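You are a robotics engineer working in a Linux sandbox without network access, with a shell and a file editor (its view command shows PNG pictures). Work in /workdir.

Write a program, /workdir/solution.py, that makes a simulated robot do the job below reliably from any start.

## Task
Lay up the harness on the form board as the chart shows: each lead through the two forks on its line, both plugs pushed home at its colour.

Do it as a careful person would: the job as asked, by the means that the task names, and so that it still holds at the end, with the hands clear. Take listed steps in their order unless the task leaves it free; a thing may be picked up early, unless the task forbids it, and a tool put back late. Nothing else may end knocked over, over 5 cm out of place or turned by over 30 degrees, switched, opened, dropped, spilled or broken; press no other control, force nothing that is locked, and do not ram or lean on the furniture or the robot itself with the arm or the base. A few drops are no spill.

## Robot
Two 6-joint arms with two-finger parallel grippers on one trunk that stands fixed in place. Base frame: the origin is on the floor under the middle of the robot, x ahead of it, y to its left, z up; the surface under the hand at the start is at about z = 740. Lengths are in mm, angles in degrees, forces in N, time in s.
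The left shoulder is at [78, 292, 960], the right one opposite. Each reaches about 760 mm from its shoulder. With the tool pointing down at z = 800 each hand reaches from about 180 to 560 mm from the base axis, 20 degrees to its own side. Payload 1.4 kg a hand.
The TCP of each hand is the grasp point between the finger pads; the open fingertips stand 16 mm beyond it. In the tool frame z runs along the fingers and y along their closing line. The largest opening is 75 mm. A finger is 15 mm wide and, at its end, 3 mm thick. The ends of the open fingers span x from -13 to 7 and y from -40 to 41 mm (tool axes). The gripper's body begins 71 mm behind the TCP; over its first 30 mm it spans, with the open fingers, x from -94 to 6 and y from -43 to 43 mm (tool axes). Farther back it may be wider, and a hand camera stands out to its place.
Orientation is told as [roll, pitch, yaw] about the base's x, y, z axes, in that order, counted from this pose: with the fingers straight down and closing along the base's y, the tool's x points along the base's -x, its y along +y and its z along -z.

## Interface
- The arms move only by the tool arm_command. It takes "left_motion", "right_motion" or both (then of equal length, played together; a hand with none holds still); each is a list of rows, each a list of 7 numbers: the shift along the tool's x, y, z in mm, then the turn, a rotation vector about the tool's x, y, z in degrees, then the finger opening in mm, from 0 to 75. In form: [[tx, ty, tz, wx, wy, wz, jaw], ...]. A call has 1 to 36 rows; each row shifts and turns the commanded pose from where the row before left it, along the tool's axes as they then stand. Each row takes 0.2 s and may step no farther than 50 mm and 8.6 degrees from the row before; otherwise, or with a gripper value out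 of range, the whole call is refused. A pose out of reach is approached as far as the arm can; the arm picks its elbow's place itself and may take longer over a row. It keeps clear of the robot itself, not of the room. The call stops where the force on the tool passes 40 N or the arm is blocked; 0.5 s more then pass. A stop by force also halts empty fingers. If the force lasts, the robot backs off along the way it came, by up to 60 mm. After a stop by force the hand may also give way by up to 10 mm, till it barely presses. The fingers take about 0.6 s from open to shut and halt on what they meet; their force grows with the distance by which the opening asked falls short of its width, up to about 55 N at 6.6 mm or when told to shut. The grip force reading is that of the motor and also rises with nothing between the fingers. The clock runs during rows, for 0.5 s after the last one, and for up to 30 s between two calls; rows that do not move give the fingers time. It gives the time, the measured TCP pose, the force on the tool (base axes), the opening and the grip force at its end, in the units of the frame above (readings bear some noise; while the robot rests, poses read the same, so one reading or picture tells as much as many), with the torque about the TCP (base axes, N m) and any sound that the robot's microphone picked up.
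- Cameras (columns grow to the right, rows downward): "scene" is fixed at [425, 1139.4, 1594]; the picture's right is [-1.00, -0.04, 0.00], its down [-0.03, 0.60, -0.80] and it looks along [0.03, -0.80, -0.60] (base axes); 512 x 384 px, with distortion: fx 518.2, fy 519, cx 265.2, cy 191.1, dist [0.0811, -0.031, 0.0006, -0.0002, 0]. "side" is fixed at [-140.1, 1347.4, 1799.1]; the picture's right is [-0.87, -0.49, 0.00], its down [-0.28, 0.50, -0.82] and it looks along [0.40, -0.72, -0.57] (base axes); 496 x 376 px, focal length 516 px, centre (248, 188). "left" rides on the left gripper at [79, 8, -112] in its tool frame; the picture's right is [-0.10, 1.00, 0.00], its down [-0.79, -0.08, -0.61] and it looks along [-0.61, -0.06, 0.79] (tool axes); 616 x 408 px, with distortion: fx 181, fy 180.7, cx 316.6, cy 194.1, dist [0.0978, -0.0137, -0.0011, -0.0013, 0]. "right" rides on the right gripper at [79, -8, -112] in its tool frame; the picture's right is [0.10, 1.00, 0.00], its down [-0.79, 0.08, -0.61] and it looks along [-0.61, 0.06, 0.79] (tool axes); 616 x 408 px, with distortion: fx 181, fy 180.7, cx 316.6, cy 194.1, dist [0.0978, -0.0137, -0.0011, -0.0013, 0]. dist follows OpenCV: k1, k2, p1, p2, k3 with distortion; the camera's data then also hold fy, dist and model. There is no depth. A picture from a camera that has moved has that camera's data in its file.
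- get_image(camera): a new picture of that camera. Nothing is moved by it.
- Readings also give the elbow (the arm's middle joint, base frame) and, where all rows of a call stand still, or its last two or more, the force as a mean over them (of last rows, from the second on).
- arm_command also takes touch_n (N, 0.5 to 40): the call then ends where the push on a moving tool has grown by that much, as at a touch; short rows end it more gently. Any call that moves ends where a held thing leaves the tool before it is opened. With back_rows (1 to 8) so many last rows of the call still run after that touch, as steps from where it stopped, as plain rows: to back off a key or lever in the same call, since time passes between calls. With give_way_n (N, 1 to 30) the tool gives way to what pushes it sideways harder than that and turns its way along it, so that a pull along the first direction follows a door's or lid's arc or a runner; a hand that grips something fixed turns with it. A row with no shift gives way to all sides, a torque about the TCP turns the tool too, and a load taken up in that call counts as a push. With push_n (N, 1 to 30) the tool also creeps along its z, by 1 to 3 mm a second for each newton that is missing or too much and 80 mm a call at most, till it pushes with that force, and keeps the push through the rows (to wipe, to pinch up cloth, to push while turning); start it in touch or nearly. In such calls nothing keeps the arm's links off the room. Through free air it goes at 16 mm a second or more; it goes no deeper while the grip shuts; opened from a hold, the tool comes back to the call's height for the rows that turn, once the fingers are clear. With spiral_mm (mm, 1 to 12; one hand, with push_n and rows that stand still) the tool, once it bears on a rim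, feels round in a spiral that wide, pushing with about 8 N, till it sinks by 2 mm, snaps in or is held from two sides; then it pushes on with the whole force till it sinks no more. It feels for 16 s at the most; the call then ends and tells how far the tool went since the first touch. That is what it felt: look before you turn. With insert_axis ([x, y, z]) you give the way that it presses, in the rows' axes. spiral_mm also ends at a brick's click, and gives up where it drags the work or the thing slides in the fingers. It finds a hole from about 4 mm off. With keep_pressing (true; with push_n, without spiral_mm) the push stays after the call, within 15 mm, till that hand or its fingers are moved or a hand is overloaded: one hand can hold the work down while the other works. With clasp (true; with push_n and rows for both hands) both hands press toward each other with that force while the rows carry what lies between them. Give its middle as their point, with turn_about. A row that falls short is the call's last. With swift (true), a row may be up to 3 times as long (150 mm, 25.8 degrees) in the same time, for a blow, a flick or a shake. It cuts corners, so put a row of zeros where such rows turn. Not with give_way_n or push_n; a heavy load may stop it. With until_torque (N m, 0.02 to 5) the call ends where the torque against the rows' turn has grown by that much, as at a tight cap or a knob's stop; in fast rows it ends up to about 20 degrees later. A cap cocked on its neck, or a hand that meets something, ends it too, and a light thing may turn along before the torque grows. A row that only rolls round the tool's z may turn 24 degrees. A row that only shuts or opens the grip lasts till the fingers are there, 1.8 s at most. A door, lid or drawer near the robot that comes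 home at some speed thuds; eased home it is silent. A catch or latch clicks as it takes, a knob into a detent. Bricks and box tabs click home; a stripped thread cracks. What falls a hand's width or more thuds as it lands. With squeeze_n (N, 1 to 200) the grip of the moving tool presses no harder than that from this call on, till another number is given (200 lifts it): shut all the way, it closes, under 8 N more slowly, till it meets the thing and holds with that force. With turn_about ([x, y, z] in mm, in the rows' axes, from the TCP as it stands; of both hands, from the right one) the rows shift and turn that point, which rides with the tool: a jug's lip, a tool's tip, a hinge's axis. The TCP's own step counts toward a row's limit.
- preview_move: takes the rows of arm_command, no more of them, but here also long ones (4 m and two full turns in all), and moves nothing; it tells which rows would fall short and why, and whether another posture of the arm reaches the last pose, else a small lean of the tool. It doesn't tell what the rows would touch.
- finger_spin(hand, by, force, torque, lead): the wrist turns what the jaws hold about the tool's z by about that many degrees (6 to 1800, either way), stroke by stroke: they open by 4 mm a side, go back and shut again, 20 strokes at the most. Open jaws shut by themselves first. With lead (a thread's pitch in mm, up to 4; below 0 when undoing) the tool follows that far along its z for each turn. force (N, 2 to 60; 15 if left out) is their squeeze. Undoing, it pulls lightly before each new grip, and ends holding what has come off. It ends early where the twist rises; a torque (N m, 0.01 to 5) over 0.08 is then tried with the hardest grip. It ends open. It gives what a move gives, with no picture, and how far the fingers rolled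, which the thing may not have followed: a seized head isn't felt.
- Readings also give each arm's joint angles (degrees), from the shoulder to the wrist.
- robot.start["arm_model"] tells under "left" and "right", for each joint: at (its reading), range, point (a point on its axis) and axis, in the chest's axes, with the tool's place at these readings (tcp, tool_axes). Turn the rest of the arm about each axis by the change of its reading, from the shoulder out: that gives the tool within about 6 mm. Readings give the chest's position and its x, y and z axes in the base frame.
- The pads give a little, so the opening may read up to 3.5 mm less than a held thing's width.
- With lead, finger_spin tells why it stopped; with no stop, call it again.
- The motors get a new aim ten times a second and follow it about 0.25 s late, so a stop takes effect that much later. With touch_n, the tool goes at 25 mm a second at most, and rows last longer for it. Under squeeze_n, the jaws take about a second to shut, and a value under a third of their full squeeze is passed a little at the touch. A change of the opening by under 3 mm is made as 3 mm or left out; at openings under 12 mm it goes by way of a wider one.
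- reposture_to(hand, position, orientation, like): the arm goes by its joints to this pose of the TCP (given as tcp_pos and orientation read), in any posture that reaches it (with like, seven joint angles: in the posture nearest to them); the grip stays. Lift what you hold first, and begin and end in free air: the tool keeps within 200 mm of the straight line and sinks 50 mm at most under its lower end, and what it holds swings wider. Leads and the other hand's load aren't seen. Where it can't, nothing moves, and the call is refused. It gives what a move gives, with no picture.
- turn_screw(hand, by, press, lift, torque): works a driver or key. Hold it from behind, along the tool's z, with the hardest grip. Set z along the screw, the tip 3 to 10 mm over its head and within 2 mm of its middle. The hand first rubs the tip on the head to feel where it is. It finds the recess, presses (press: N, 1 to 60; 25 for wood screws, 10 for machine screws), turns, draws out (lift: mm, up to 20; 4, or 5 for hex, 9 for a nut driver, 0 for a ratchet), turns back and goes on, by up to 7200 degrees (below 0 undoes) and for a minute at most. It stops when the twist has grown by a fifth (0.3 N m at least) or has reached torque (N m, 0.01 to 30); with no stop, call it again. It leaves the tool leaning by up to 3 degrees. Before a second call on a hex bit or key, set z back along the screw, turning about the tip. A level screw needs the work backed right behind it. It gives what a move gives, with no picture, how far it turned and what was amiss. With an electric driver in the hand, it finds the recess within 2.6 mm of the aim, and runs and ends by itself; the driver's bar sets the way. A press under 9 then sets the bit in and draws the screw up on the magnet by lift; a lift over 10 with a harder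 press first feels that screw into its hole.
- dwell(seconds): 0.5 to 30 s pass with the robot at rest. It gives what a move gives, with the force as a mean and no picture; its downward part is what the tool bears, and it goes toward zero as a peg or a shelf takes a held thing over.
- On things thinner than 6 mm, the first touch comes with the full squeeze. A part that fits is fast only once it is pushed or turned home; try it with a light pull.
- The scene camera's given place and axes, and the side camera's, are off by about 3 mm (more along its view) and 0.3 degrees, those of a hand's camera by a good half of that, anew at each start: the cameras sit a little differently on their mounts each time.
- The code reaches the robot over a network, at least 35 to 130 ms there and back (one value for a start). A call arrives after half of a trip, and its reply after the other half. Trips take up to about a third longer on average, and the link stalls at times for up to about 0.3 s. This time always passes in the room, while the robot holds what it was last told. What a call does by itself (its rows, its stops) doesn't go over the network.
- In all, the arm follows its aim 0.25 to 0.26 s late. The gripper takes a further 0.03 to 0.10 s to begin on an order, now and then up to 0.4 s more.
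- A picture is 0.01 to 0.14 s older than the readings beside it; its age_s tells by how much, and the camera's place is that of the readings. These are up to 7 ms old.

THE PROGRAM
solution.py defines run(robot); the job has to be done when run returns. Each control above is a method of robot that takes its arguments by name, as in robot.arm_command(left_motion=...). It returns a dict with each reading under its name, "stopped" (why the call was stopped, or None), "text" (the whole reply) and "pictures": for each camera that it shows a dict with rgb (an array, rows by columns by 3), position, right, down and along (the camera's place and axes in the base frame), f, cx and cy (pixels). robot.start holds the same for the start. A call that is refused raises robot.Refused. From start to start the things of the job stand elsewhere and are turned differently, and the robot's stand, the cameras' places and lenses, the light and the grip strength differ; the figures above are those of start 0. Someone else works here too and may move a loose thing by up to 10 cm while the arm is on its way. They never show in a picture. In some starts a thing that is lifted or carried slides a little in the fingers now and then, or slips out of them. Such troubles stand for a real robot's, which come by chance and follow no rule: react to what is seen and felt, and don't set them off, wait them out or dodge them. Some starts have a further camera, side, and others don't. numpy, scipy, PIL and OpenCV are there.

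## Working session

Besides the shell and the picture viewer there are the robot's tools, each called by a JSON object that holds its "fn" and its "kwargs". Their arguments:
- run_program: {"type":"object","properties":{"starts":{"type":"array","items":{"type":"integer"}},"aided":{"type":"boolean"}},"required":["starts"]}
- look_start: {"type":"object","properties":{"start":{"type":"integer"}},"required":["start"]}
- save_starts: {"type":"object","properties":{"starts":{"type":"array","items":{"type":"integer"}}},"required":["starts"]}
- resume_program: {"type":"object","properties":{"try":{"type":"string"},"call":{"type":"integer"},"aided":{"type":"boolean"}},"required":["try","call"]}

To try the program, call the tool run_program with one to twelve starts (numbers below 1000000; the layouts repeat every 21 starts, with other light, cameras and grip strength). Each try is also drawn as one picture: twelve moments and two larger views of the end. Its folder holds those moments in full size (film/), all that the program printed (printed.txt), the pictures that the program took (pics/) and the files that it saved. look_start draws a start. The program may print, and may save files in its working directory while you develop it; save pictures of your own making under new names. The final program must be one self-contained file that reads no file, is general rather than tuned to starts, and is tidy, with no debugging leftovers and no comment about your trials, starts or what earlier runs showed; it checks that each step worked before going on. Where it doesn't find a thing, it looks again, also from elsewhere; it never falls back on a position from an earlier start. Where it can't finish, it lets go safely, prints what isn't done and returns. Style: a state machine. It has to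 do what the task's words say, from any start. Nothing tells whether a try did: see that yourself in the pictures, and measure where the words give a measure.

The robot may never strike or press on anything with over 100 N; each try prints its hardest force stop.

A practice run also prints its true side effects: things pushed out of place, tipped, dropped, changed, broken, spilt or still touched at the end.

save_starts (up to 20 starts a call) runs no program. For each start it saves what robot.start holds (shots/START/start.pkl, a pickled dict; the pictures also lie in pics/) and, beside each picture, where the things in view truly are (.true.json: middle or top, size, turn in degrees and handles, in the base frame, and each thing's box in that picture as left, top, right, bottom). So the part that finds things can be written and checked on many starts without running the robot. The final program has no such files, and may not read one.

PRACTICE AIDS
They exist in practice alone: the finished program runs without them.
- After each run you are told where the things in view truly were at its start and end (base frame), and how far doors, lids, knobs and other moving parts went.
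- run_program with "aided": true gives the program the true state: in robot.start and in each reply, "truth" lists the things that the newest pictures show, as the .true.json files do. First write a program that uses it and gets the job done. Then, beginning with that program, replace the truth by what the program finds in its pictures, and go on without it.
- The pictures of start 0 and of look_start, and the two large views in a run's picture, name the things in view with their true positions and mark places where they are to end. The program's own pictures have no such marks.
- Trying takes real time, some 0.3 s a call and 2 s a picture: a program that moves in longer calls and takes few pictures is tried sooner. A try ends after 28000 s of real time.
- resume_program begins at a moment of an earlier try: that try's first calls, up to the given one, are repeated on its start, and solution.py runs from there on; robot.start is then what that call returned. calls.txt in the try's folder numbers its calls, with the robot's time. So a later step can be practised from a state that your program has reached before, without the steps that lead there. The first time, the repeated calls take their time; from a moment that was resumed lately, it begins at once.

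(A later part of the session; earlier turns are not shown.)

```bash
cd /workdir && wc -l src/* && cat src/a_geom.py src/b_board.py src/c_view.py
```

```text
  130 src/a_geom.py
   60 src/b_board.py
  272 src/c_view.py
  278 src/d_arm.py
   90 src/e_plan.py
  108 src/f_find.py
  199 src/g_end.py
  215 src/h_job.py
 1352 total
import itertools

import cv2
import numpy as np
from scipy.spatial.transform import Rotation

# ---------------------------------------------------------------- poses (4 x 4, mm and degrees)

X, Y, Z = np.eye(3)
DOWN = np.diag([-1.0, 1.0, -1.0])


def turn(vector):
    """Rotation matrix of a rotation vector in degrees."""
    return cv2.Rodrigues(np.radians(np.asarray(vector, float)))[0]


def turn_of(matrix):
    return np.degrees(Rotation.from_matrix(matrix).as_rotvec())


def pose(position=(0, 0, 0), rotation=np.eye(3)):
    out = np.eye(4)
    out[:3, :3], out[:3, 3] = rotation, position
    return out


def inv(t):
    return pose(-t[:3, :3].T @ t[:3, 3], t[:3, :3].T)


def apply(t, points):
    return np.asarray(points, float) @ t[:3, :3].T + t[:3, 3]


def shifted(t, shift):
    return pose(t[:3, 3] + shift, t[:3, :3])


def nudged(t, step):
    """The pose shifted by step[:3] and turned about its own origin by step[3:], in outer axes."""
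    return pose(t[:3, 3] + step[:3], turn(step[3:]) @ t[:3, :3])


def step_between(a, b):
    """The step that nudges a to b."""
    return np.r_[b[:3, 3] - a[:3, 3], turn_of(b[:3, :3] @ a[:3, :3].T)]


def norm(v):
    return np.linalg.norm(v, axis=-1)


def unit(v):
    v = np.asarray(v, float)
    return v / np.maximum(norm(v), 1e-9)[..., None]


def ray_hits_boxes(origins, directions, boxes, reach=np.inf):
    """Whether each ray meets one of the axis-parallel boxes (n, 2, 3) within reach times its direction."""
    d = np.where(np.abs(directions) < 1e-9, 1e-9, directions)[:, None]
    o = np.broadcast_to(origins, directions.shape)[:, None]
    t0, t1 = (boxes[None, :, 0] - o) / d, (boxes[None, :, 1] - o) / d
    enter, leave = np.minimum(t0, t1).max(2), np.maximum(t0, t1).min(2)
    return ((leave > np.maximum(enter, 0)) & (enter < reach)).any(1)


# ---------------------------------------------------------------- the arms' kinematics

JOINT_RANGE = np.array([[-148, 173], [-88, 118], [2, 175], [-88, 88], [2, 178], [-118, 118]], float)
SHOULDER_OUT, UPPER_ARM, FOREARM, WRIST = 20.0, 264.0, np.array([245.0, 0, 60.0]), 74.0
HAND = np.array([-44.0, 0, -166.3])
FOREARM_LENGTH = float(norm(FOREARM))
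FOREARM_ANGLE = float(np.degrees(np.arctan2(FOREARM[2], FOREARM[0])))
FULL_STRETCH = UPPER_ARM + FOREARM_LENGTH
FINGERTIP, FINGER_EDGE, WIDEST = 16.0, 5.5, 75.0


class Chain:
    """Forward and inverse kinematics of one arm."""

    def __init__(self, base, mirror):
        self.base, self.mirror = np.asarray(base, float), mirror

    def frames(self, q):
        """Points and axes of the six joints, and the tool's pose."""
        m = self.mirror
        axes = (m * Z, Y, Y, Y, -m * X, -m * Z)
        links = (SHOULDER_OUT * X, UPPER_ARM * Z, FOREARM, -WRIST * Z, 0 * Z, HAND)
        p, r, points, directions = self.base, np.eye(3), [], []
        for axis, angle, link in zip(axes, q - np.array([0, 0, 90, 90, 90, 0]), links):
            points.append(p)
            directions.append(r @ axis)
            r = r @ turn(axis * angle)
            p = p + r @ link
        return np.array(points), np.array(directions), pose(p, r @ DOWN)

    def forward(self, q):
        return self.frames(q)[2]

    def jacobian(self, q, point=None):
        """Motion of a point on the tool (mm) and the tool's turn (degrees) for a degree of each joint."""
        points, axes, tool = self.frames(q)
        point = tool[:3, 3] if point is None else point
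        return np.hstack([np.radians(np.cross(axes, point - points)), axes]).T

    def solve(self, tool):
        """Joint angles for a pose, and how far the wrist stands from the shoulder."""
        r = tool[:3, :3] @ DOWN
        wrist = tool[:3, 3] - r @ HAND - self.base
        heading = np.degrees(np.arctan2(wrist[1], wrist[0]))
        back = turn(-heading * Z)
        m = back @ r
        pitch, side, roll = np.degrees([np.arctan2(m[0, 2], m[2, 2]), -np.arcsin(np.clip(m[1, 2], -1, 1)),
                                        np.arctan2(m[1, 0], m[1, 1])])
        w = back @ wrist + turn(pitch * Y) @ (WRIST * Z) - SHOULDER_OUT * X
        stretch = np.hypot(w[0], w[2])
        cosine = (stretch ** 2 - UPPER_ARM ** 2 - FOREARM_LENGTH ** 2) / (2 * UPPER_ARM * FOREARM_LENGTH)
        bend = np.arccos(np.clip(cosine, -1, 1))
        lead = np.arctan2(FOREARM_LENGTH * np.sin(bend), UPPER_ARM + FOREARM_LENGTH * np.cos(bend))
        q2, q3 = np.degrees(np.arctan2(w[0], w[2]) - lead), np.degrees(bend) + FOREARM_ANGLE
        return np.array([self.mirror * heading, q2, q3, pitch + 180 - q2 - q3,
                         90 - self.mirror * side, -self.mirror * roll]), stretch

    def margin(self, tool):
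        """How well a pose lies in reach: the least travel that a joint, or the stretched arm, has to spare."""
        q, stretch = self.solve(tool)
        return min((FULL_STRETCH - stretch) / 2.5, np.min(q - JOINT_RANGE[:, 0]), np.min(JOINT_RANGE[:, 1] - q))


# ---------------------------------------------------------------- the form board and the plugs
# Board frame: origin in the middle of the board's top, y along it towards the socket strip.

COLOURS = ("red", "green", "blue", "yellow")
BOARD_HALF = np.array([104.8, 329.6])
BOARD_THICKNESS = 12.0
HOUSING_HEIGHT, HOUSING_DEPTH, HOUSING_HALF_WIDTH, STRIP_HALF_WIDTH = 38.0, 34.0, 20.0, 88.0
HOLE_HEIGHT, HOLE_HALF = 20.0, (7.3, 4.7)
FORKS = np.array([[0.0, 120.0], [40.0, -20.0], [-40.0, -20.0]])
# For each line: its socket in the strip, its second fork, its single socket, and its offset in the forks.
LINES = {"red": ((22, 269.8), 1, (78, -170.2), 5.0), "blue": ((-66, 269.8), 1, (28, -280.2), 1.6),
         "yellow": ((66, 269.8), 2, (-26, -260.2), -1.7), "green": ((-22, 269.8), 2, (-78, -150.2), -5.3)}
HOUSINGS = np.array([[(-STRIP_HALF_WIDTH, 269.8, 0), (STRIP_HALF_WIDTH, 269.8 + HOUSING_DEPTH, HOUSING_HEIGHT)]]
                    + [[(x - HOUSING_HALF_WIDTH, y - HOUSING_DEPTH, 0), (x + HOUSING_HALF_WIDTH, y, HOUSING_HEIGHT)]
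                       for _, _, (x, y), _ in LINES.values()])

# Plug frame: origin in the middle of the body, y towards the nose, z through the broad face.
BODY_HALF, NOSE_HALF = np.array([10.0, 14.0, 7.5]), np.array([7.0, 6.0, 4.5])
BOOT = np.array([0, -BODY_HALF[1] - 4, 0])
NOSE_TIP = np.array([0, BODY_HALF[1] + 2 * NOSE_HALF[1], 0])
NOSE_LENGTH = 2 * NOSE_HALF[1]
# From the middle of one plug's body to the other's.
LEAD_LENGTH = {"red": 486.0, "green": 466.0, "blue": 611.0, "yellow": 591.0}


def plug_boxes():
    nose = np.array([0, BODY_HALF[1] + NOSE_HALF[1], 0])
    return np.array([[-BODY_HALF, BODY_HALF], [nose - NOSE_HALF, nose + NOSE_HALF]])


def board_marks():
    """Points on the board's lines and edges: place, way along, way to the marked side, kind, colour."""
    marks = []

    def stroke(a, b, side, kind, colour, count, margin):
        a, b = np.asarray(a, float), np.asarray(b, float)
        for t in np.linspace(margin, 1 - margin, count):
            marks.append((a + (b - a) * t, unit(b - a), side, kind, colour))

    def rectangle(middle, u, v, inward, kind, colour, counts, margin=0.2):
        for a, b, count in ((u, v, counts[0]), (-u, v, counts[0]), (v, u, counts[1]), (-v, u, counts[1])):
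            stroke(middle + a - b, middle + a + b, -inward * unit(a), kind, colour, count, margin)

    rectangle(0 * Z, BOARD_HALF[0] * X, BOARD_HALF[1] * Y, 1, "rim", "white", (60, 24), 0.02)
    for colour, (a, fork, b, offset) in LINES.items():
        line = [a, (a[0], a[1] - 36), FORKS[0] + (offset, 0), FORKS[fork] + (0.9 * offset, 0), (b[0], b[1] + 36), b]
        for i, (count, margin) in enumerate(((4, 0.15), (10, 0.22), (10, 0.18), (12, 0.15), (4, 0.15))):
            stroke([*line[i], 0], [*line[i + 1], 0], X, "line", colour, count, margin)
        for (x, y), way in ((a, 1), (b, -1)):
            rectangle(np.array([x, y + 11.2 * way, HOUSING_HEIGHT + 0.3]), 13.05 * X, 9.1 * Y, 1, "label", colour, (5, 7))
            rectangle(np.array([x, y, HOLE_HEIGHT]), HOLE_HALF[0] * X, HOLE_HALF[1] * Z, -1, "hole", "grey", (3, 3))
    for fork, angle in itertools.product(FORKS, np.arange(16) * 22.5 + 11):
        out = turn(angle * Z) @ X
        marks.append((np.r_[fork, 0.8] + 16 * out, np.cross(Z, out), out, "foot", "white"))
    return [np.array(column) for column in zip(*marks)]


MARK_POINT, MARK_ALONG, MARK_SIDE, MARK_KIND, MARK_COLOUR = board_marks()


# ---------------------------------------------------------------- pictures

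def sample(image, points):
    """Bilinear values of an image at pixel positions of any shape (..., 2)."""
    flat = np.asarray(points, np.float32).reshape(-1, 2)
    count = len(flat)
    grid = np.resize(flat, (count // 1000 + 1, 1000, 2)) if count else np.zeros((1, 1, 2), np.float32)
    values = cv2.remap(image, grid, None, cv2.INTER_LINEAR, borderMode=cv2.BORDER_REPLICATE)
    return values.reshape(-1, *image.shape[2:])[:count].reshape(*np.shape(points)[:-1], *image.shape[2:])


def best_peaks(response, offsets, floor, spread):
    """For each row the strongest peak near offset 0: its offset, and whether there is one."""
    mid, before, after = response[:, 1:-1], response[:, :-2], response[:, 2:]
    worth = np.where((mid >= before) & (mid > after) & (mid > np.reshape(floor, (-1, 1))), mid, 0)
    worth = worth * np.exp(-0.5 * (offsets[1:-1] / spread) ** 2)
    i, rows = worth.argmax(1), np.arange(len(worth))
    b, m, a = before[rows, i], mid[rows, i], after[rows, i]
    fine = 0.5 * (b - a) / np.minimum(b - 2 * m + a, -1e-9)
    return offsets[i + 1] + np.clip(fine, -1, 1) * (offsets[1] - offsets[0]), worth[rows, i] > 0


def robust_step(residuals, state, centre, weights, scale):
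    """One Gauss-Newton step on residuals(state), drawn towards centre; gives the new state and its covariance."""
    r = residuals(state)
    jac = np.stack([(residuals(state + 0.01 * e) - r) / 0.01 for e in np.eye(len(state))], 1)
    w = 4 / (1 + (r / scale) ** 2) ** 2
    covariance = np.linalg.inv(jac.T @ (jac * w[:, None]) + np.diag(weights))
    return state - covariance @ (jac.T @ (w * r) + weights * (state - centre)), covariance


class View:
    """A picture with its camera. The camera's pose (x right, y down, z along) is refined against the board."""

    def __init__(self, picture, white=None):
        u, _, vt = np.linalg.svd(np.array([picture["right"], picture["down"], picture["along"]], float).T)
        self.camera = pose(picture["position"], u @ vt)
        self.focal = np.array([picture["f"], picture.get("fy", picture["f"])], float)
        self.centre = np.array([picture["cx"], picture["cy"]], float)
        self.dist = np.asarray(picture.get("dist", np.zeros(5)), float)
        rgb = np.asarray(picture["rgb"], np.float32)
        self.size = np.array(rgb.shape[1::-1])
        if white is None:
            least = rgb.min(2)
            white = np.median(rgb[least >= np.percentile(least, 97)], 0)
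        self.white = white
        self.raw, self.rgb = rgb, rgb / np.asarray(white, np.float32)
        r, g, b = self.rgb.transpose(2, 0, 1)
        self.maps = {"red": np.maximum(0, r - g - 0.25 * np.maximum(g - b, 0)) / 0.6,
                     "green": np.maximum(0, g - r - 0.4 * np.maximum(b - g, 0)) / 0.35,
                     "blue": np.maximum(0, b - g - 0.08) / 0.4,
                     "yellow": np.maximum(0, np.minimum(r, g) - b) / 0.65,
                     "white": self.rgb.min(2), "grey": self.rgb.mean(2)}
        self.blocked, self.fingers = np.zeros(rgb.shape[:2], bool), np.zeros(rgb.shape[:2], np.float32)
        self.purities = {}

    def purity(self, colour):
        """From 0 to 1, how surely each pixel has a lead's colour, be it lit or shaded."""
        if colour not in self.purities:
            r, g, b = self.rgb.transpose(2, 0, 1)
            lead, low, high = {"red": (r - np.maximum(g, b) - 2 * np.maximum(g - b - 0.05, 0), 0.2, 0.45),
                               "green": (g - np.maximum(r, b), 0.1, 0.3),
                               "blue": (b - np.maximum(r, g), 0.27, 0.42),
                               "yellow": (np.minimum(r, g) - b - np.abs(r - 1.1 * g), 0.15, 0.4)}[colour]
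            self.purities[colour] = np.clip((lead / (self.rgb.max(2) + 0.06) - low) / (high - low), 0, 1)
        return self.purities[colour]

    def project(self, points, camera=None):
        camera = self.camera if camera is None else camera
        q = (np.asarray(points, float) - camera[:3, 3]) @ camera[:3, :3]
        depth = np.maximum(q[..., 2], 1e-3)
        x, y = np.clip(q[..., 0] / depth, -3, 3), np.clip(q[..., 1] / depth, -3, 3)
        k1, k2, p1, p2, k3 = self.dist
        r2 = x * x + y * y
        radial = 1 + r2 * (k1 + r2 * (k2 + r2 * k3))
        uv = np.stack([x * radial + 2 * p1 * x * y + p2 * (r2 + 2 * x * x),
                       y * radial + p1 * (r2 + 2 * y * y) + 2 * p2 * x * y], -1) * self.focal + self.centre
        corner = np.sum((self.size / 2 / self.focal) ** 2)
        return np.where(((q[..., 2] < 5) | (r2 > 1.2 * corner))[..., None], -1e3, uv)

    def rays(self, pixels):
        matrix = np.array([[self.focal[0], 0, self.centre[0]], [0, self.focal[1], self.centre[1]], [0, 0, 1]])
        xy = cv2.undistortPoints(np.asarray(pixels, float).reshape(-1, 1, 2), matrix, self.dist)[:, 0]
        return np.c_[xy, np.ones(len(xy))] @ self.camera[:3, :3].T

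    def open_at(self, pixels, border=3):
        """Whether pixels lie in the picture and clear of the robot."""
        inside = np.all((pixels > border) & (pixels < self.size - 1 - border), -1)
        u, v = np.moveaxis(np.clip(np.round(pixels), 0, self.size - 1).astype(int), -1, 0)
        return inside & ~self.blocked[v, u]

    def block_gripper(self):
        """Marks the hand's own dark fingers and body in a hand camera's picture."""
        zone = np.zeros(self.blocked.shape, np.uint8)
        outline = np.array([(-62, -32), (62, -32), (168, 70), (100, 215), (-100, 215), (-168, 70)])
        cv2.fillPoly(zone, [np.round(outline * self.focal / 181 + self.centre).astype(np.int32)], 1)
        smooth = cv2.blur(self.rgb, (3, 3))
        dark = (smooth.max(2) < 0.36) & (np.ptp(smooth, axis=2) < 0.06)
        self.fingers = cv2.morphologyEx(zone & dark, cv2.MORPH_OPEN, np.ones((3, 3), np.uint8)).astype(np.float32)
        self.blocked = cv2.dilate(self.fingers.astype(np.uint8), np.ones((5, 5), np.uint8)) > 0

    # ---- the board

    def match_board(self, camera, span):
        """Looks across each visible mark for its line or edge. The camera is given in the board's frame."""
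        uv = self.project(MARK_POINT, camera)
        along = unit(self.project(MARK_POINT + MARK_ALONG, camera) - uv)
        normal = along[:, ::-1] * (-1, 1)
        scale = np.sum((self.project(MARK_POINT + MARK_SIDE, camera) - uv) * normal, 1)
        normal, scale = normal * np.sign(scale)[:, None], np.abs(scale)
        sight = camera[:3, 3] - MARK_POINT
        use = self.open_at(uv) & (scale > 0.12) & (scale < 20)
        use &= ~ray_hits_boxes(MARK_POINT, sight, HOUSINGS + [[1.0], [-1.0]], 1)
        use &= ~((MARK_KIND == "hole") & ((sight[:, 1] * MARK_POINT[:, 1] > 0) | (scale < 0.7)))
        use &= ~((MARK_KIND == "foot") & (scale < 0.6))
        index = np.flatnonzero(use)
        offsets = np.arange(-span - 4, span + 4.01, 0.5)
        points = uv[index, None] + offsets[:, None] * normal[index, None]
        profiles = np.zeros(points.shape[:2], np.float32)
        for colour in set(MARK_COLOUR[index]):
            rows = MARK_COLOUR[index] == colour
            profiles[rows] = sample(self.maps[colour], points[rows])
        is_line = MARK_KIND[index] == "line"
        inner = offsets[7:-7]
        sigma = np.where(is_line, np.clip(1.3 * scale[index], 0.75, 3), 1.0)[:, None, None]
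        s = (offsets[None, None] - inner[None, :, None]) / sigma
        kernel = np.where(is_line[:, None, None], 0.2 * (1 - s * s), 0.5 * s) * np.exp(-0.5 * s * s) / sigma
        response = np.einsum("nij,nj->ni", kernel - kernel.mean(2, keepdims=True), profiles)
        floor = np.where(is_line, 0.035, np.where(np.isin(MARK_KIND[index], ("hole", "foot")), 0.1, 0.22))
        found, ok = best_peaks(response, inner, floor, 0.8 * span)
        return index[ok], (uv[index] + found[:, None] * normal[index])[ok], normal[index][ok], len(index)

    def coarse_turn(self, frame, mount, extent):
        """The turn of the camera's carrier that lays the board's coloured marks best on their colours."""
        coloured = np.isin(MARK_COLOUR, COLOURS)
        points = (MARK_POINT + 3 * MARK_SIDE * (MARK_KIND == "label")[:, None])[coloured]
        layer = np.array([COLOURS.index(c) for c in MARK_COLOUR[coloured]])
        distance = np.stack([cv2.distanceTransform((self.maps[c] < 0.35).astype(np.uint8), cv2.DIST_L2, 3)
                             for c in COLOURS])
        best = np.zeros(3)
        for stride, count in ((2.0, int(np.ceil(extent / 2))), (1.0, 1)):
            near = np.exp(-0.5 * (np.minimum(distance, 99) / (2.5 * stride)) ** 2)
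            scores = []
            for cell in itertools.product(range(-count, count + 1), repeat=3):
                angles = best + stride * np.array(cell)
                uv = self.project(points, nudged(frame, np.r_[0, 0, 0, angles]) @ mount)
                seen = self.open_at(uv, 0)
                u, v = np.round(uv[seen]).astype(int).T
                scores.append((near[layer[seen], v, u].sum() + 0.5 * np.sum(~seen) - 0.05 * angles @ angles, *angles))
            best = np.array(max(scores)[1:])
        return best

    def fit_board(self, frame, mount, spread, start=np.zeros(6), spans=(9, 7, 5, 3, 2.5, 2.5)):
        """Refines frame (in the board's frame), which carries the camera at mount.

        Gives the step found, its covariance, and the counts of marks that fit and that should show."""
        state, weights = np.array(start, float), 1 / np.asarray(spread, float) ** 2
        covariance, fitting, shown = np.diag(1 / weights), 0, 0
        for span in spans:
            index, found, normal, shown = self.match_board(nudged(frame, state) @ mount, span)
            if len(index) < 12:
                return state, covariance, 0, shown

            def residuals(x):
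                return np.sum((self.project(MARK_POINT[index], nudged(frame, x) @ mount) - found) * normal, 1)

            for _ in range(3):
                state, covariance = robust_step(residuals, state, 0, weights, span / 2.5)
            fitting = int(np.sum(np.abs(residuals(state)) < 0.7))
        return state, covariance, fitting, shown

    # ---- plugs

    def plug_edges(self, plug, board):
        """Points (plug frame) on the plug's visible edges, their pixels, normals there, and which are creases.

        A normal points out of the outline, or across a crease towards the shaded face."""
        boxes, eye, up = plug_boxes(), apply(inv(plug), self.camera[:3, 3]), plug[2, :3]
        points, along, outward, crease = [], [], [], []
        for low, high in boxes:
            middle, half = (low + high) / 2, (high - low) / 2
            for k, si, sj in itertools.product(range(3), (-1, 1), (-1, 1)):
                ni, nj, way = si * np.eye(3)[k - 1], sj * np.eye(3)[k - 2], np.eye(3)[k]
                edge = middle + (ni + nj) * half
                facings = np.array([ni, nj]) @ unit(eye - edge)
                inner = facings.min() > 0.2 and abs((ni - nj) @ up) > 0.5 and (ni + nj)[1] * middle[1] == 0
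                if inner or facings[0] * facings[1] < 0:
                    for t in np.linspace(1.5 - half[k], half[k] - 1.5, int(half[k] * 0.7) + 1):
                        points.append(edge + t * way - (ni + nj) * (0.1, 0.7, 0.25))
                        along.append(way)
                        outward.append((ni - nj) * np.sign((nj - ni) @ up) if inner else ni + nj)
                        crease.append(inner)
        points, along, outward, crease = map(np.array, (points, along, outward, crease))
        across = unit(np.cross(along, eye - points))
        across *= np.sign(np.sum(across * outward, 1))[:, None]
        solids = np.vstack([boxes, [[(-4.5, -BODY_HALF[1] - 14, -4.5), (4.5, -BODY_HALF[1], 4.5)]]])
        free = ~ray_hits_boxes(points + 1.5 * unit(eye - points), eye - points, solids)
        for gap in (0.8, 2.0):
            free &= crease | ~ray_hits_boxes(eye, points + gap * across - eye, solids)
        on_board = apply(inv(board) @ plug, points)
        free &= ~ray_hits_boxes(on_board, apply(inv(board), self.camera[:3, 3]) - on_board, HOUSINGS + [[-1.5], [1.5]], 1)
        uv = self.project(apply(plug, points))
        normal = unit(self.project(apply(plug, points + along)) - uv)[:, ::-1] * (-1, 1)
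        normal *= np.sign(np.sum((self.project(apply(plug, points + across)) - uv) * normal, 1))[:, None]
        free &= np.all((uv > 3) & (uv < self.size - 4), 1)
        for side in (-1.5, 1.5):
            free &= sample(self.fingers, uv + side * normal) < 0.5 + (side > 0)
        return points[free], uv[free], normal[free], crease[free]

    def match_plug(self, plug, board, colour, span):
        """Looks across the plug's outline for the edge of its colour, and across its creases for a step of shade."""
        points, uv, normal, crease = self.plug_edges(plug, board)
        uv = uv + 0.7 * normal * ~crease[:, None]
        offsets = np.arange(-span - 3, span + 3.01, 0.5)
        lines = uv[:, None] + offsets[:, None] * normal[:, None]
        pure = sample(self.purity(colour), lines)
        s = offsets[None] - offsets[5:-5, None]
        falling = (-0.5 * s * np.exp(-0.5 * s * s)).T
        shading = np.log(sample(self.rgb, lines).max(2) + 0.1) @ (-s * np.exp(-s * s)).T * (pure @ np.abs(falling) > 1.3)
        response = np.where(crease[:, None], 3 * shading, pure @ falling)
        found, ok = best_peaks(response, offsets[5:-5], 0.35, 0.8 * span)
        edge = uv + found[:, None] * normal
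        close = np.arange(-2.5, 2.51, 0.25)
        for _ in range(3):
            colours = sample(self.rgb, edge[:, None] + close[:, None] * normal[:, None])
            own, other = colours[:, :3].mean(1), colours[:, -3:].mean(1)
            share = np.einsum("nij,nj->ni", colours - other[:, None], own - other) / (norm(own - other)[:, None] ** 2 + 1e-6)
            edge += (np.clip((np.clip(share, -0.1, 1.1).mean(1) - 0.5) * 5.25, -1, 1) * ~crease)[:, None] * normal
        ok &= ~crease | (span < 5)
        return points[ok], edge[ok], normal[ok], ~crease[ok], np.sum(~crease)

    def fit_plug(self, board, colour, guess, spread, pivot=np.zeros(3), spans=(8, 6, 4, 3, 2.5, 2.5)):
        """Refines a plug's pose by its edges, within spread along and about its own axes through pivot.

        Gives the pose and the share of the outline that fits."""
        def moved(x):
            return guess @ nudged(pose(pivot), x[:6]) @ pose(-pivot)

        state, weights, share = np.zeros(7), 1 / np.r_[spread, 0.6] ** 2, 0.0
        for span in spans:
            points, found, normal, outline, shown = self.match_plug(moved(state), board, colour, span)
            if np.sum(outline) < 8:
                return guess, 0.0

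            def residuals(x):
                return np.sum((self.project(apply(moved(x), points)) - found) * normal, 1) + x[6] * outline

            for _ in range(3):
                state, _ = robust_step(residuals, state, 0, weights, span / 2.2)
            share = np.sum(np.abs(residuals(state)[outline]) < 0.8) / max(shown, 20)
        return moved(state), share


def fingertips(views, mount, opening):
    """The point between the open fingers' tips (tool frame), or None unless both have shown against the board."""
    brightest, view, pixels, zoom = np.max([v.maps["grey"] for v in views], 0), views[0], [], 4
    window = np.stack(np.meshgrid(np.arange(-12 * zoom, 12 * zoom), np.arange(-8 * zoom, 12 * zoom)), -1) / zoom
    for side in (-1, 1):
        grid = view.project([FINGER_EDGE, side * (opening / 2 + 1.5), FINGERTIP], mount) + window
        patch = sample(brightest, grid)
        ground = np.median(patch[:8 * zoom])
        finger = patch < (ground + patch.min()) / 2
        top = len(finger) - np.argmax(finger[::-1].sum(1) < 2 * zoom)
        tip = finger[top:top + 3 * zoom]
        if ground < 0.6 or len(tip) < 3 * zoom or np.ptp(np.nonzero(tip)[1]) > 8 * zoom:
            return None
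        pixels.append(grid[top:top + 3 * zoom][tip].mean(0))
    rays = view.rays(pixels) @ view.camera[:3, :3] @ mount[:3, :3].T
    lengths = np.linalg.lstsq(np.c_[-rays[0], rays[1]], (opening + 1.5) * Y, rcond=None)[0]
    return mount[:3, 3] + lengths @ rays / 2
```

```bash
cd /workdir && cat src/d_arm.py src/e_plan.py
```

```text
# ---------------------------------------------------------------- the arms

CAMERA_MOUNT = {"left": pose((79.2, 8.1, -112.3), turn((-28.46, -31.37, 91.75))),
                "right": pose((78.6, -8.0, -112.5), turn((-30.59, -27.72, 81.12)))}
# Where fingertips() puts the tips when a camera sits exactly on its mount.
TIPS_SEEN = np.array([6.5, 0.0, 9.0])
# N m for a radian, and the share of a joint's give that its motor doesn't read.
JOINT_STIFFNESS = np.array([73.0, 73.0, 73.0, 9.5, 9.5, 9.5])
JOINT_FLEX = np.array([0.1, 0.1, 0.1, 0.055, 0.055, 0.055])
# How far friction lets each joint trail its command, in degrees.
JOINT_PLAY = np.array([0.16, 0.75, 0.36, 0.25, 0.33, 0.25])


class PoseError:
    """Gaussian-process estimate of the step from a hand's read pose to its true one, learnt from board sightings."""

    def __init__(self, chain):
        self.chain, self.sightings, self.weights = chain, [], None

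    def describe(self, read, moment):
        q = self.chain.solve(read)[0]
        jac = self.chain.jacobian(q)
        basis = np.zeros((6, 21))
        basis[3:, :6] = 2.0 * jac[3:]
        basis[:, 6:12] = 0.3 * jac
        basis[:3, 12:15], basis[3:, 15:18] = 8.0 * np.eye(3), 0.4 * np.eye(3)
        basis[:3, 18:] = 1.5 * read[:3, :3]
        place = np.r_[read[:3, 3], 150 * read[:3, 0], 250 * read[:3, 2]]
        return basis, place, moment

    @staticmethod
    def kernel(first, second):
        (basis_a, place_a, time_a), (basis_b, place_b, time_b) = (map(np.array, zip(*s)) for s in (first, second))
        far = norm(place_a[:, None] - place_b[None])
        smooth = np.exp(-0.5 * (far / 250) ** 2)
        local = np.exp(-far / 60 - np.abs(time_a[:, None] - time_b[None]) / 12)
        return (basis_a.reshape(-1, 21) @ basis_b.reshape(-1, 21).T
                + np.kron(smooth, np.diag([4, 4, 4, 0.5, 0.5, 0.5])) + np.kron(local, np.diag([1, 1, 1, 0.1, 0.1, 0.1])))

    def add(self, read, moment, step, covariance):
        self.sightings.append((self.describe(read, moment), step, covariance))
        if len(self.sightings) > 36:
            places = np.array([s[0][1] for s in self.sightings])
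            gaps = norm(places[:, None] - places[None]) + 1e6 * np.tri(len(places))
            del self.sightings[int(gaps[:-6].min(1).argmin())]
        self.known = [s[0] for s in self.sightings]
        gram = self.kernel(self.known, self.known)
        for i, (_, _, noise) in enumerate(self.sightings):
            gram[6 * i:6 * i + 6, 6 * i:6 * i + 6] += noise + 1e-4 * np.eye(6)
        self.inverse = np.linalg.inv(gram)
        self.weights = self.inverse @ np.concatenate([s[1] for s in self.sightings])

    def predict(self, read, moment, with_spread=False):
        here = [self.describe(read, moment)]
        if self.weights is None:
            step, covariance = np.zeros(6), self.kernel(here, here)
        else:
            link = self.kernel(here, self.known)
            step = link @ self.weights
            covariance = self.kernel(here, here) - link @ self.inverse @ link.T if with_spread else None
        return (step, np.sqrt(np.abs(np.diag(covariance)))) if with_spread else step


class Arm:
    """One arm: what it reads, what it was last told, and where its tool truly is."""

    def __init__(self, side, start):
        joints = start["arm_model"][side]["point"]
        base = np.array(start["chest position"]) + [joints[0][0], joints[0][1], joints[1][2]]
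        self.side, self.mount, self.outward = side, CAMERA_MOUNT[side], Y if side == "left" else -Y
        self.chain = Chain(base, 1 if side == "right" else -1)
        self.error = PoseError(self.chain)
        self.take(start)
        self.command, self.jaw = self.read, WIDEST
        self.sag, self.sense = np.zeros(6), np.zeros(6)

    def take(self, reply):
        angles = Rotation.from_euler("xyz", reply[self.side + "_orientation"], degrees=True)
        self.read = pose(reply[self.side + "_tcp_pos"], angles.as_matrix() @ DOWN)
        self.q = np.delete(reply[self.side + "_joint angles"], 2)
        self.force = np.array(reply[self.side + "_contact_force"])  # trace
        self.width, self.time = reply[self.side + "_gripper_width"], reply["time"]

    @property
    def tool(self):
        return nudged(self.read, self.error.predict(self.read, self.time))

    def as_read(self, tool):
        """The pose that the arm reads when its tool truly stands at the given one."""
        return nudged(tool, -self.error.predict(tool, self.time))

    @property
    def aim(self):
        """The commanded joint angles."""
        return self.chain.solve(self.command)[0]

    def command_for(self, angles):
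        low, high = (JOINT_RANGE + [0.7, -0.7]).T
        return self.chain.forward(np.clip(angles, np.maximum(low, [-360, -360, FOREARM_ANGLE + 12, -360, 0, -360]), high))

    def path(self, start, goal, count):
        """Joint angles from one read pose to another: along a straight line, or directly where that is out of reach."""
        step, shares = step_between(start, goal), np.arange(1, count + 1) / count
        q0, q1 = self.chain.solve(start)[0], self.chain.solve(goal)[0]
        poses = [nudged(start, step * share) for share in shares]
        angles = [self.chain.solve(p)[0] for p in poses]
        if np.abs(np.diff([q0] + angles, axis=0)).max() < 20 and all(self.chain.margin(p) > 1 for p in poses):
            return angles
        return [q0 + (q1 - q0) * share for share in shares]

    def course(self, angles):
        """Commands that take the joints through rows of angles, each joint led by its sag and its play."""
        commands, before = [], self.q
        for q in angles:
            moving = np.abs(q - before) > 0.15
            self.sense, before = np.where(moving, np.sign(q - before), self.sense), np.where(moving, q, before)
            commands.append(self.command_for(q + self.sag + JOINT_PLAY * self.sense))
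        return commands

    def yield_to(self, force, point):
        """How far the soft joints give (degrees) when a point of the tool presses with a force."""
        lever = self.chain.jacobian(self.q, apply(self.read, point))[:3] / np.radians(1) / 1000
        return np.degrees(lever.T @ force / JOINT_STIFFNESS)

    def joint_step(self, step, point):
        """The change of the joints that moves a point of the tool by a small step; the sticky shoulder rests."""
        weights = np.array([1, 1, 1, 0.6, 0.6, 0.6])
        jac = self.chain.jacobian(self.q, apply(self.read, point)) * weights[:, None]
        return np.linalg.solve(jac.T @ jac + np.diag([0.02, 1e4, 0.05, 0.02, 0.02, 0.02]), jac.T @ (weights * step))


class Rig:
    """The robot's two arms and its cameras."""

    def __init__(self, robot):
        self.robot = robot
        self.arms = [Arm(side, robot.start) for side in ("left", "right")]
        self.board, self.heard = None, []
        self.fixed = {name: None for name in ("scene", "side") if name in robot.start["pictures"]}

    def play(self, paths):
        """Sends each arm its list of commanded poses; tells whether all rows ran.

        After a stop, the robot goes on from where it has come to rest."""
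        length = max(len(p) for p in paths.values())
        stages = [{arm: arm.command for arm in paths}]
        for i in range(length):
            before = stages[-1]
            steps = {arm: step_between(before[arm], path[min(i, len(path) - 1)]) for arm, path in paths.items()}
            count = int(max(max(norm(s[:3]) / 48, norm(s[3:]) / 8.4) for s in steps.values())) + 1
            stages += [{arm: nudged(before[arm], steps[arm] * (k + 1) / count) for arm in paths} for k in range(count)]
        self.heard = []
        for first in range(1, len(stages), 36):
            motions = {}
            for arm in paths:
                rows = motions[arm.side + "_motion"] = []
                for stage in stages[first:first + 36]:
                    step = inv(arm.command) @ stage[arm]
                    rows.append([*step[:3, 3].tolist(), *turn_of(step[:3, :3]).tolist(), float(arm.jaw)])
                    arm.command = stage[arm]
            if not self.send(**motions):
                self.send(**{arm.side + "_motion": [[0, 0, 0, 0, 0, 0, float(arm.jaw)]] * 4 for arm in paths})
                for arm in paths:
                    arm.command, arm.sag = arm.read, np.zeros(6)
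                return False
        return True

    def send(self, **motions):
        reply = self.robot.arm_command(**motions)
        self.heard.append(reply.get("heard"))
        for arm in self.arms:
            arm.take(reply)
        return not reply["stopped"] and "out of reach" not in reply["text"]

    def move(self, *stages, stride=30.0, touching=False):
        """Takes the tools through stages, each a true pose for one arm or both; in free air, notes how they sag."""
        places = {arm: arm.read for stage in stages for arm in stage}
        angles = {arm: [] for arm in places}
        for stage in stages:
            goals = {**places, **{arm: arm.as_read(tool) for arm, tool in stage.items()}}
            steps = [step_between(places[arm], goals[arm]) for arm in places]
            count = int(max(max(norm(s[:3]), 4.5 * norm(s[3:])) for s in steps) / stride) + 1
            for arm in places:
                angles[arm] += arm.path(places[arm], goals[arm], count)
            places = goals
        done = self.play({arm: arm.course(rows + rows[-1:]) for arm, rows in angles.items()})
        if done and not touching:
            for arm in places:
                excess = arm.aim - arm.q - JOINT_PLAY * arm.sense - arm.sag
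                arm.sag = np.clip(arm.sag + excess * (0.5 if np.abs(excess).max() < 1 else 1), -6, 6)
        return done

    def travel(self, arm, tool):
        """Brings an empty hand over the fittings to a pose."""
        def raised(t):
            return shifted(t, max(0, self.board[2, 3] + 100 - t[2, 3]) * Z)

        near = norm((tool - arm.tool)[:2, 3]) < 25
        stages = [{arm: tool}] if near else [{arm: raised(arm.tool)}, {arm: raised(tool)}, {arm: tool}]
        return self.move(*stages, stride=20 if near else 40)

    def shift_joints(self, arm, *changes):
        """Turns the joints by small angles in turn, taking up the play of those that change their way."""
        aim, commands = arm.aim, []
        for change in changes:
            sense = np.where(np.abs(change) > 0.07, np.sign(change), arm.sense)
            change, arm.sense = change + 0.85 * JOINT_PLAY * (sense - arm.sense), sense
            rows = max(2, int(np.abs(change).max() / 3) + 1)
            commands += [arm.command_for(aim + change * min(1, (i + 1) / rows)) for i in range(rows + 1)]
            aim = aim + change
        return self.play({arm: commands})

    def set_jaws(self, openings, rows=4):
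        for arm, opening in openings.items():
            arm.jaw = opening
        return self.play({arm: [arm.command] * rows for arm in openings})

    def picture(self, camera):
        return View(self.robot.get_image(camera=camera)["pictures"][camera])

    def overview(self, name):
        """A picture from a fixed camera, placed as the board has shown it to stand."""
        view = self.picture(name)
        if self.fixed[name] is not None:
            view.camera = self.fixed[name]
        return view

    def shoot(self, arm):
        """A picture from a hand at rest, with the pose and the time that the arm read then."""
        for _ in range(4):
            view, before = self.picture(arm.side), arm.read
            view.read = arm.read = view.camera @ inv(CAMERA_MOUNT[arm.side])
            if norm((arm.read - before)[:3, 3]) < 1.5:
                break
            trace("moving", None, (arm.read - before)[:3, 3])
        view.time = arm.time
        view.block_gripper()
        return view

    def place(self, arm, view, loaded=False):
        """Sets a hand's picture right by the board, where that shows; an unloaded arm learns its error from it."""
        step, spread = arm.error.predict(view.read, view.time, True)
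        spread = 2 * spread + [1, 1, 1, 0.3, 0.3, 0.3]
        if loaded:
            flex = arm.chain.jacobian(arm.q) @ (JOINT_FLEX * (arm.q - arm.aim))
            step, spread = step + flex, spread + 0.3 * np.abs(flex)
        frame = inv(self.board) @ nudged(view.read, step)

        def starts():
            if spread[3:].max() < 2.5:
                yield np.zeros(6)
            yield np.r_[0, 0, 0, view.coarse_turn(frame, arm.mount, np.clip(1.5 * spread[3:].max(), 2, 8))]
            yield from (np.r_[shift, 0, 0, 0] for shift in (5 * Y, -5 * Y, 5 * X, -5 * X))

        fits = []
        for start in starts():
            fits.append(view.fit_board(frame, arm.mount, spread, start))
            if fits[-1][2] > 0.7 * fits[-1][3]:
                break
        state, covariance, fitting, shown = max(fits, key=lambda fit: fit[2] - 0.3 * fit[3])
        view.placed = fitting >= 25 and fitting > 0.5 * shown
        view.doubt = np.sqrt(covariance[2, 2]) if view.placed else spread[2] / 2
        view.counts = fitting, shown  # trace
        view.tool = self.board @ nudged(frame, state) if view.placed else nudged(view.read, step)
        if view.placed and not loaded:
            arm.error.add(view.read, view.time, step_between(view.read, view.tool), covariance)
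        view.camera = view.tool @ arm.mount
        return view

    def look(self, arm, loaded=False):
        return self.place(arm, self.shoot(arm), loaded)

    def park(self, *arms):
        """Takes empty hands out of the way, each to its own side."""
        for arm in arms:
            self.travel(arm, pose(np.array([400, 0, 930]) + 300 * arm.outward, turn(-90 * arm.outward[1] * Z) @ DOWN))


# ---------------------------------------------------------------- grips, reach and clearance

BOOT_WIDTH, FORK_HEIGHT = 7.0, 55.0
OBSTACLES = np.vstack([HOUSINGS, [[(-BOARD_HALF[0], -BOARD_HALF[1], -40), (BOARD_HALF[0], BOARD_HALF[1], 0)]],
                       [[(x - 21, y - 5, 0), (x + 21, y + 5, FORK_HEIGHT)] for x, y in FORKS]])


def hand_spheres(opening):
    """Centres (tool frame) and radii that outline the fingers, the gripper's body, its camera and its motor."""
    spheres = []
    for z in (16, 11, 5, -3, -12, -22, -33, -44, -55, -66):
        thickness = np.interp(-z, (-16, 12, 41, 66), (3, 8.5, 21, 28))
        for x, y in itertools.product(np.linspace(z - 22, FINGER_EDGE, 2 + (16 - z) // 12), (1, 0, -1)):
            spheres.append((x, y * (opening / 2 + thickness), z, 0))
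    spheres += [(x, y, -79, 8) for x in np.linspace(-86, -2, 6) for y in np.linspace(-37, 37, 5)]
    spheres += [(86, 0, -120, 38), (35, 0, -135, 25), (-44, 0, -125, 42)]
    spheres = np.array(spheres, float)
    return spheres[:, :3], spheres[:, 3]


HAND_CENTRES, HAND_RADII = hand_spheres(14)


def boot_grip(roll, tilt):
    """The tool's pose in the plug's frame: fingers shut on the round boot, their straight edge behind the body."""
    lean = np.radians([abs(roll), tilt])
    rotation = turn(roll * Y) @ turn(-tilt * X) @ np.array([[0, 1, 0], [1, 0, 0], [0, 0, -1.0]])
    beyond = (BODY_HALF[2] - 1 - (BOOT_WIDTH / 2 + 3) * np.sin(lean[0])) / np.cos(lean[0]) - 6 * abs(np.sin(lean[1]))
    edge = np.array([0, -BODY_HALF[1] - (BODY_HALF[2] if tilt > 0 else beyond) * abs(np.tan(lean[1])), 0])
    return pose(edge - rotation @ [FINGER_EDGE, 0, FINGERTIP - max(beyond, 3.5)], rotation)


def clearance(chain, board, tool):
    """How far the hand and wrist keep from the board's fittings and the table; the fingertips may come closer."""
    joints = chain.frames(chain.solve(tool)[0])[0]
    centres = apply(inv(board), np.vstack([apply(tool, HAND_CENTRES), joints[3:5], (joints[2] + 2 * joints[3]) / 3]))
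    gaps = np.maximum(OBSTACLES[:, 0] - centres[:, None], centres[:, None] - OBSTACLES[:, 1])
    distance = norm(np.maximum(gaps, 0)) + np.minimum(gaps.max(2), 0)
    lying = centres[:, 2] + BOARD_THICKNESS
    tips = np.r_[HAND_CENTRES[:, 2] > 0, False, False, False]
    on_board = gaps[:, len(HOUSINGS), :2].max(1) < -4
    distance[tips & on_board, len(HOUSINGS)] += 8
    lying[tips] += 8
    return float(np.min(np.minimum(distance.min(1), lying) - np.r_[HAND_RADII, 50, 45, 40]))


def room(arm, board, tool):
    """How comfortably an arm stands at a pose: below 0 where it can't reach or would touch something."""
    reach = arm.chain.margin(arm.as_read(tool)) - 3
    return reach if reach < 0 else min(reach, 4 * (clearance(arm.chain, board, tool) - 1.5))


def plan_grip(arm, board, plug, stops=()):
    """The easiest grip on a lying plug that also serves at the stops (plug poses): its cost and the grip, or None."""
    best, plug = None, shifted(plug, (board[2, 3] + rest_height(apply(inv(board), plug[:3, 3])) + BODY_HALF[2] - plug[2, 3]) * Z)
    rolls, tilts = (range(-40, 41, 5), (0, 10, -10)) if stops else (range(-65, 66, 5), range(-30, 31, 10))
    for cost, roll, tilt in sorted((abs(r) + max(0, abs(r) - 30) + 1.5 * abs(t), r, t) for r in rolls for t in tilts):
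        if best and cost >= best[0]:
            break
        grip, rooms = boot_grip(roll, tilt), []
        for place in (plug, shifted(plug, 50 * Z), *stops):
            rooms.append(room(arm, board, place @ grip))
            if rooms[-1] < 0:
                break
        cost += 1.5 * max(0, 10 - min(rooms)) + max(0, 18 - min(rooms[2:], default=18))
        if min(rooms) >= 0 and (not best or cost < best[0]):
            best = cost, grip
    return best


def facing(position, way):
    """A level plug's pose with its nose pointing that way."""
    return pose(position, turn(np.degrees(np.arctan2(-way[0], way[1])) * Z))


def socket_poses(colour):
    """Poses (board frame) of a lead's two plugs when they are home."""
    a, _, b, _ = LINES[colour]
    return (facing([a[0], a[1] - BODY_HALF[1], HOLE_HEIGHT], Y), facing([b[0], b[1] + BODY_HALF[1], HOLE_HEIGHT], -Y))


def laying_poses(colour):
    """Poses (board frame) of a lead's plugs that let it sag into both its forks."""
    first, second = (np.r_[FORKS[i], 0] for i in (0, LINES[colour][1]))
    inward = 4 * np.sign(second[0]) * X
    way = unit(second - first - 2 * inward)
    a = first + inward - 95 * way
    return facing(a + 42 * Z, -way), facing(a + (LEAD_LENGTH[colour] - 10) * way + 52 * Z, way)
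```

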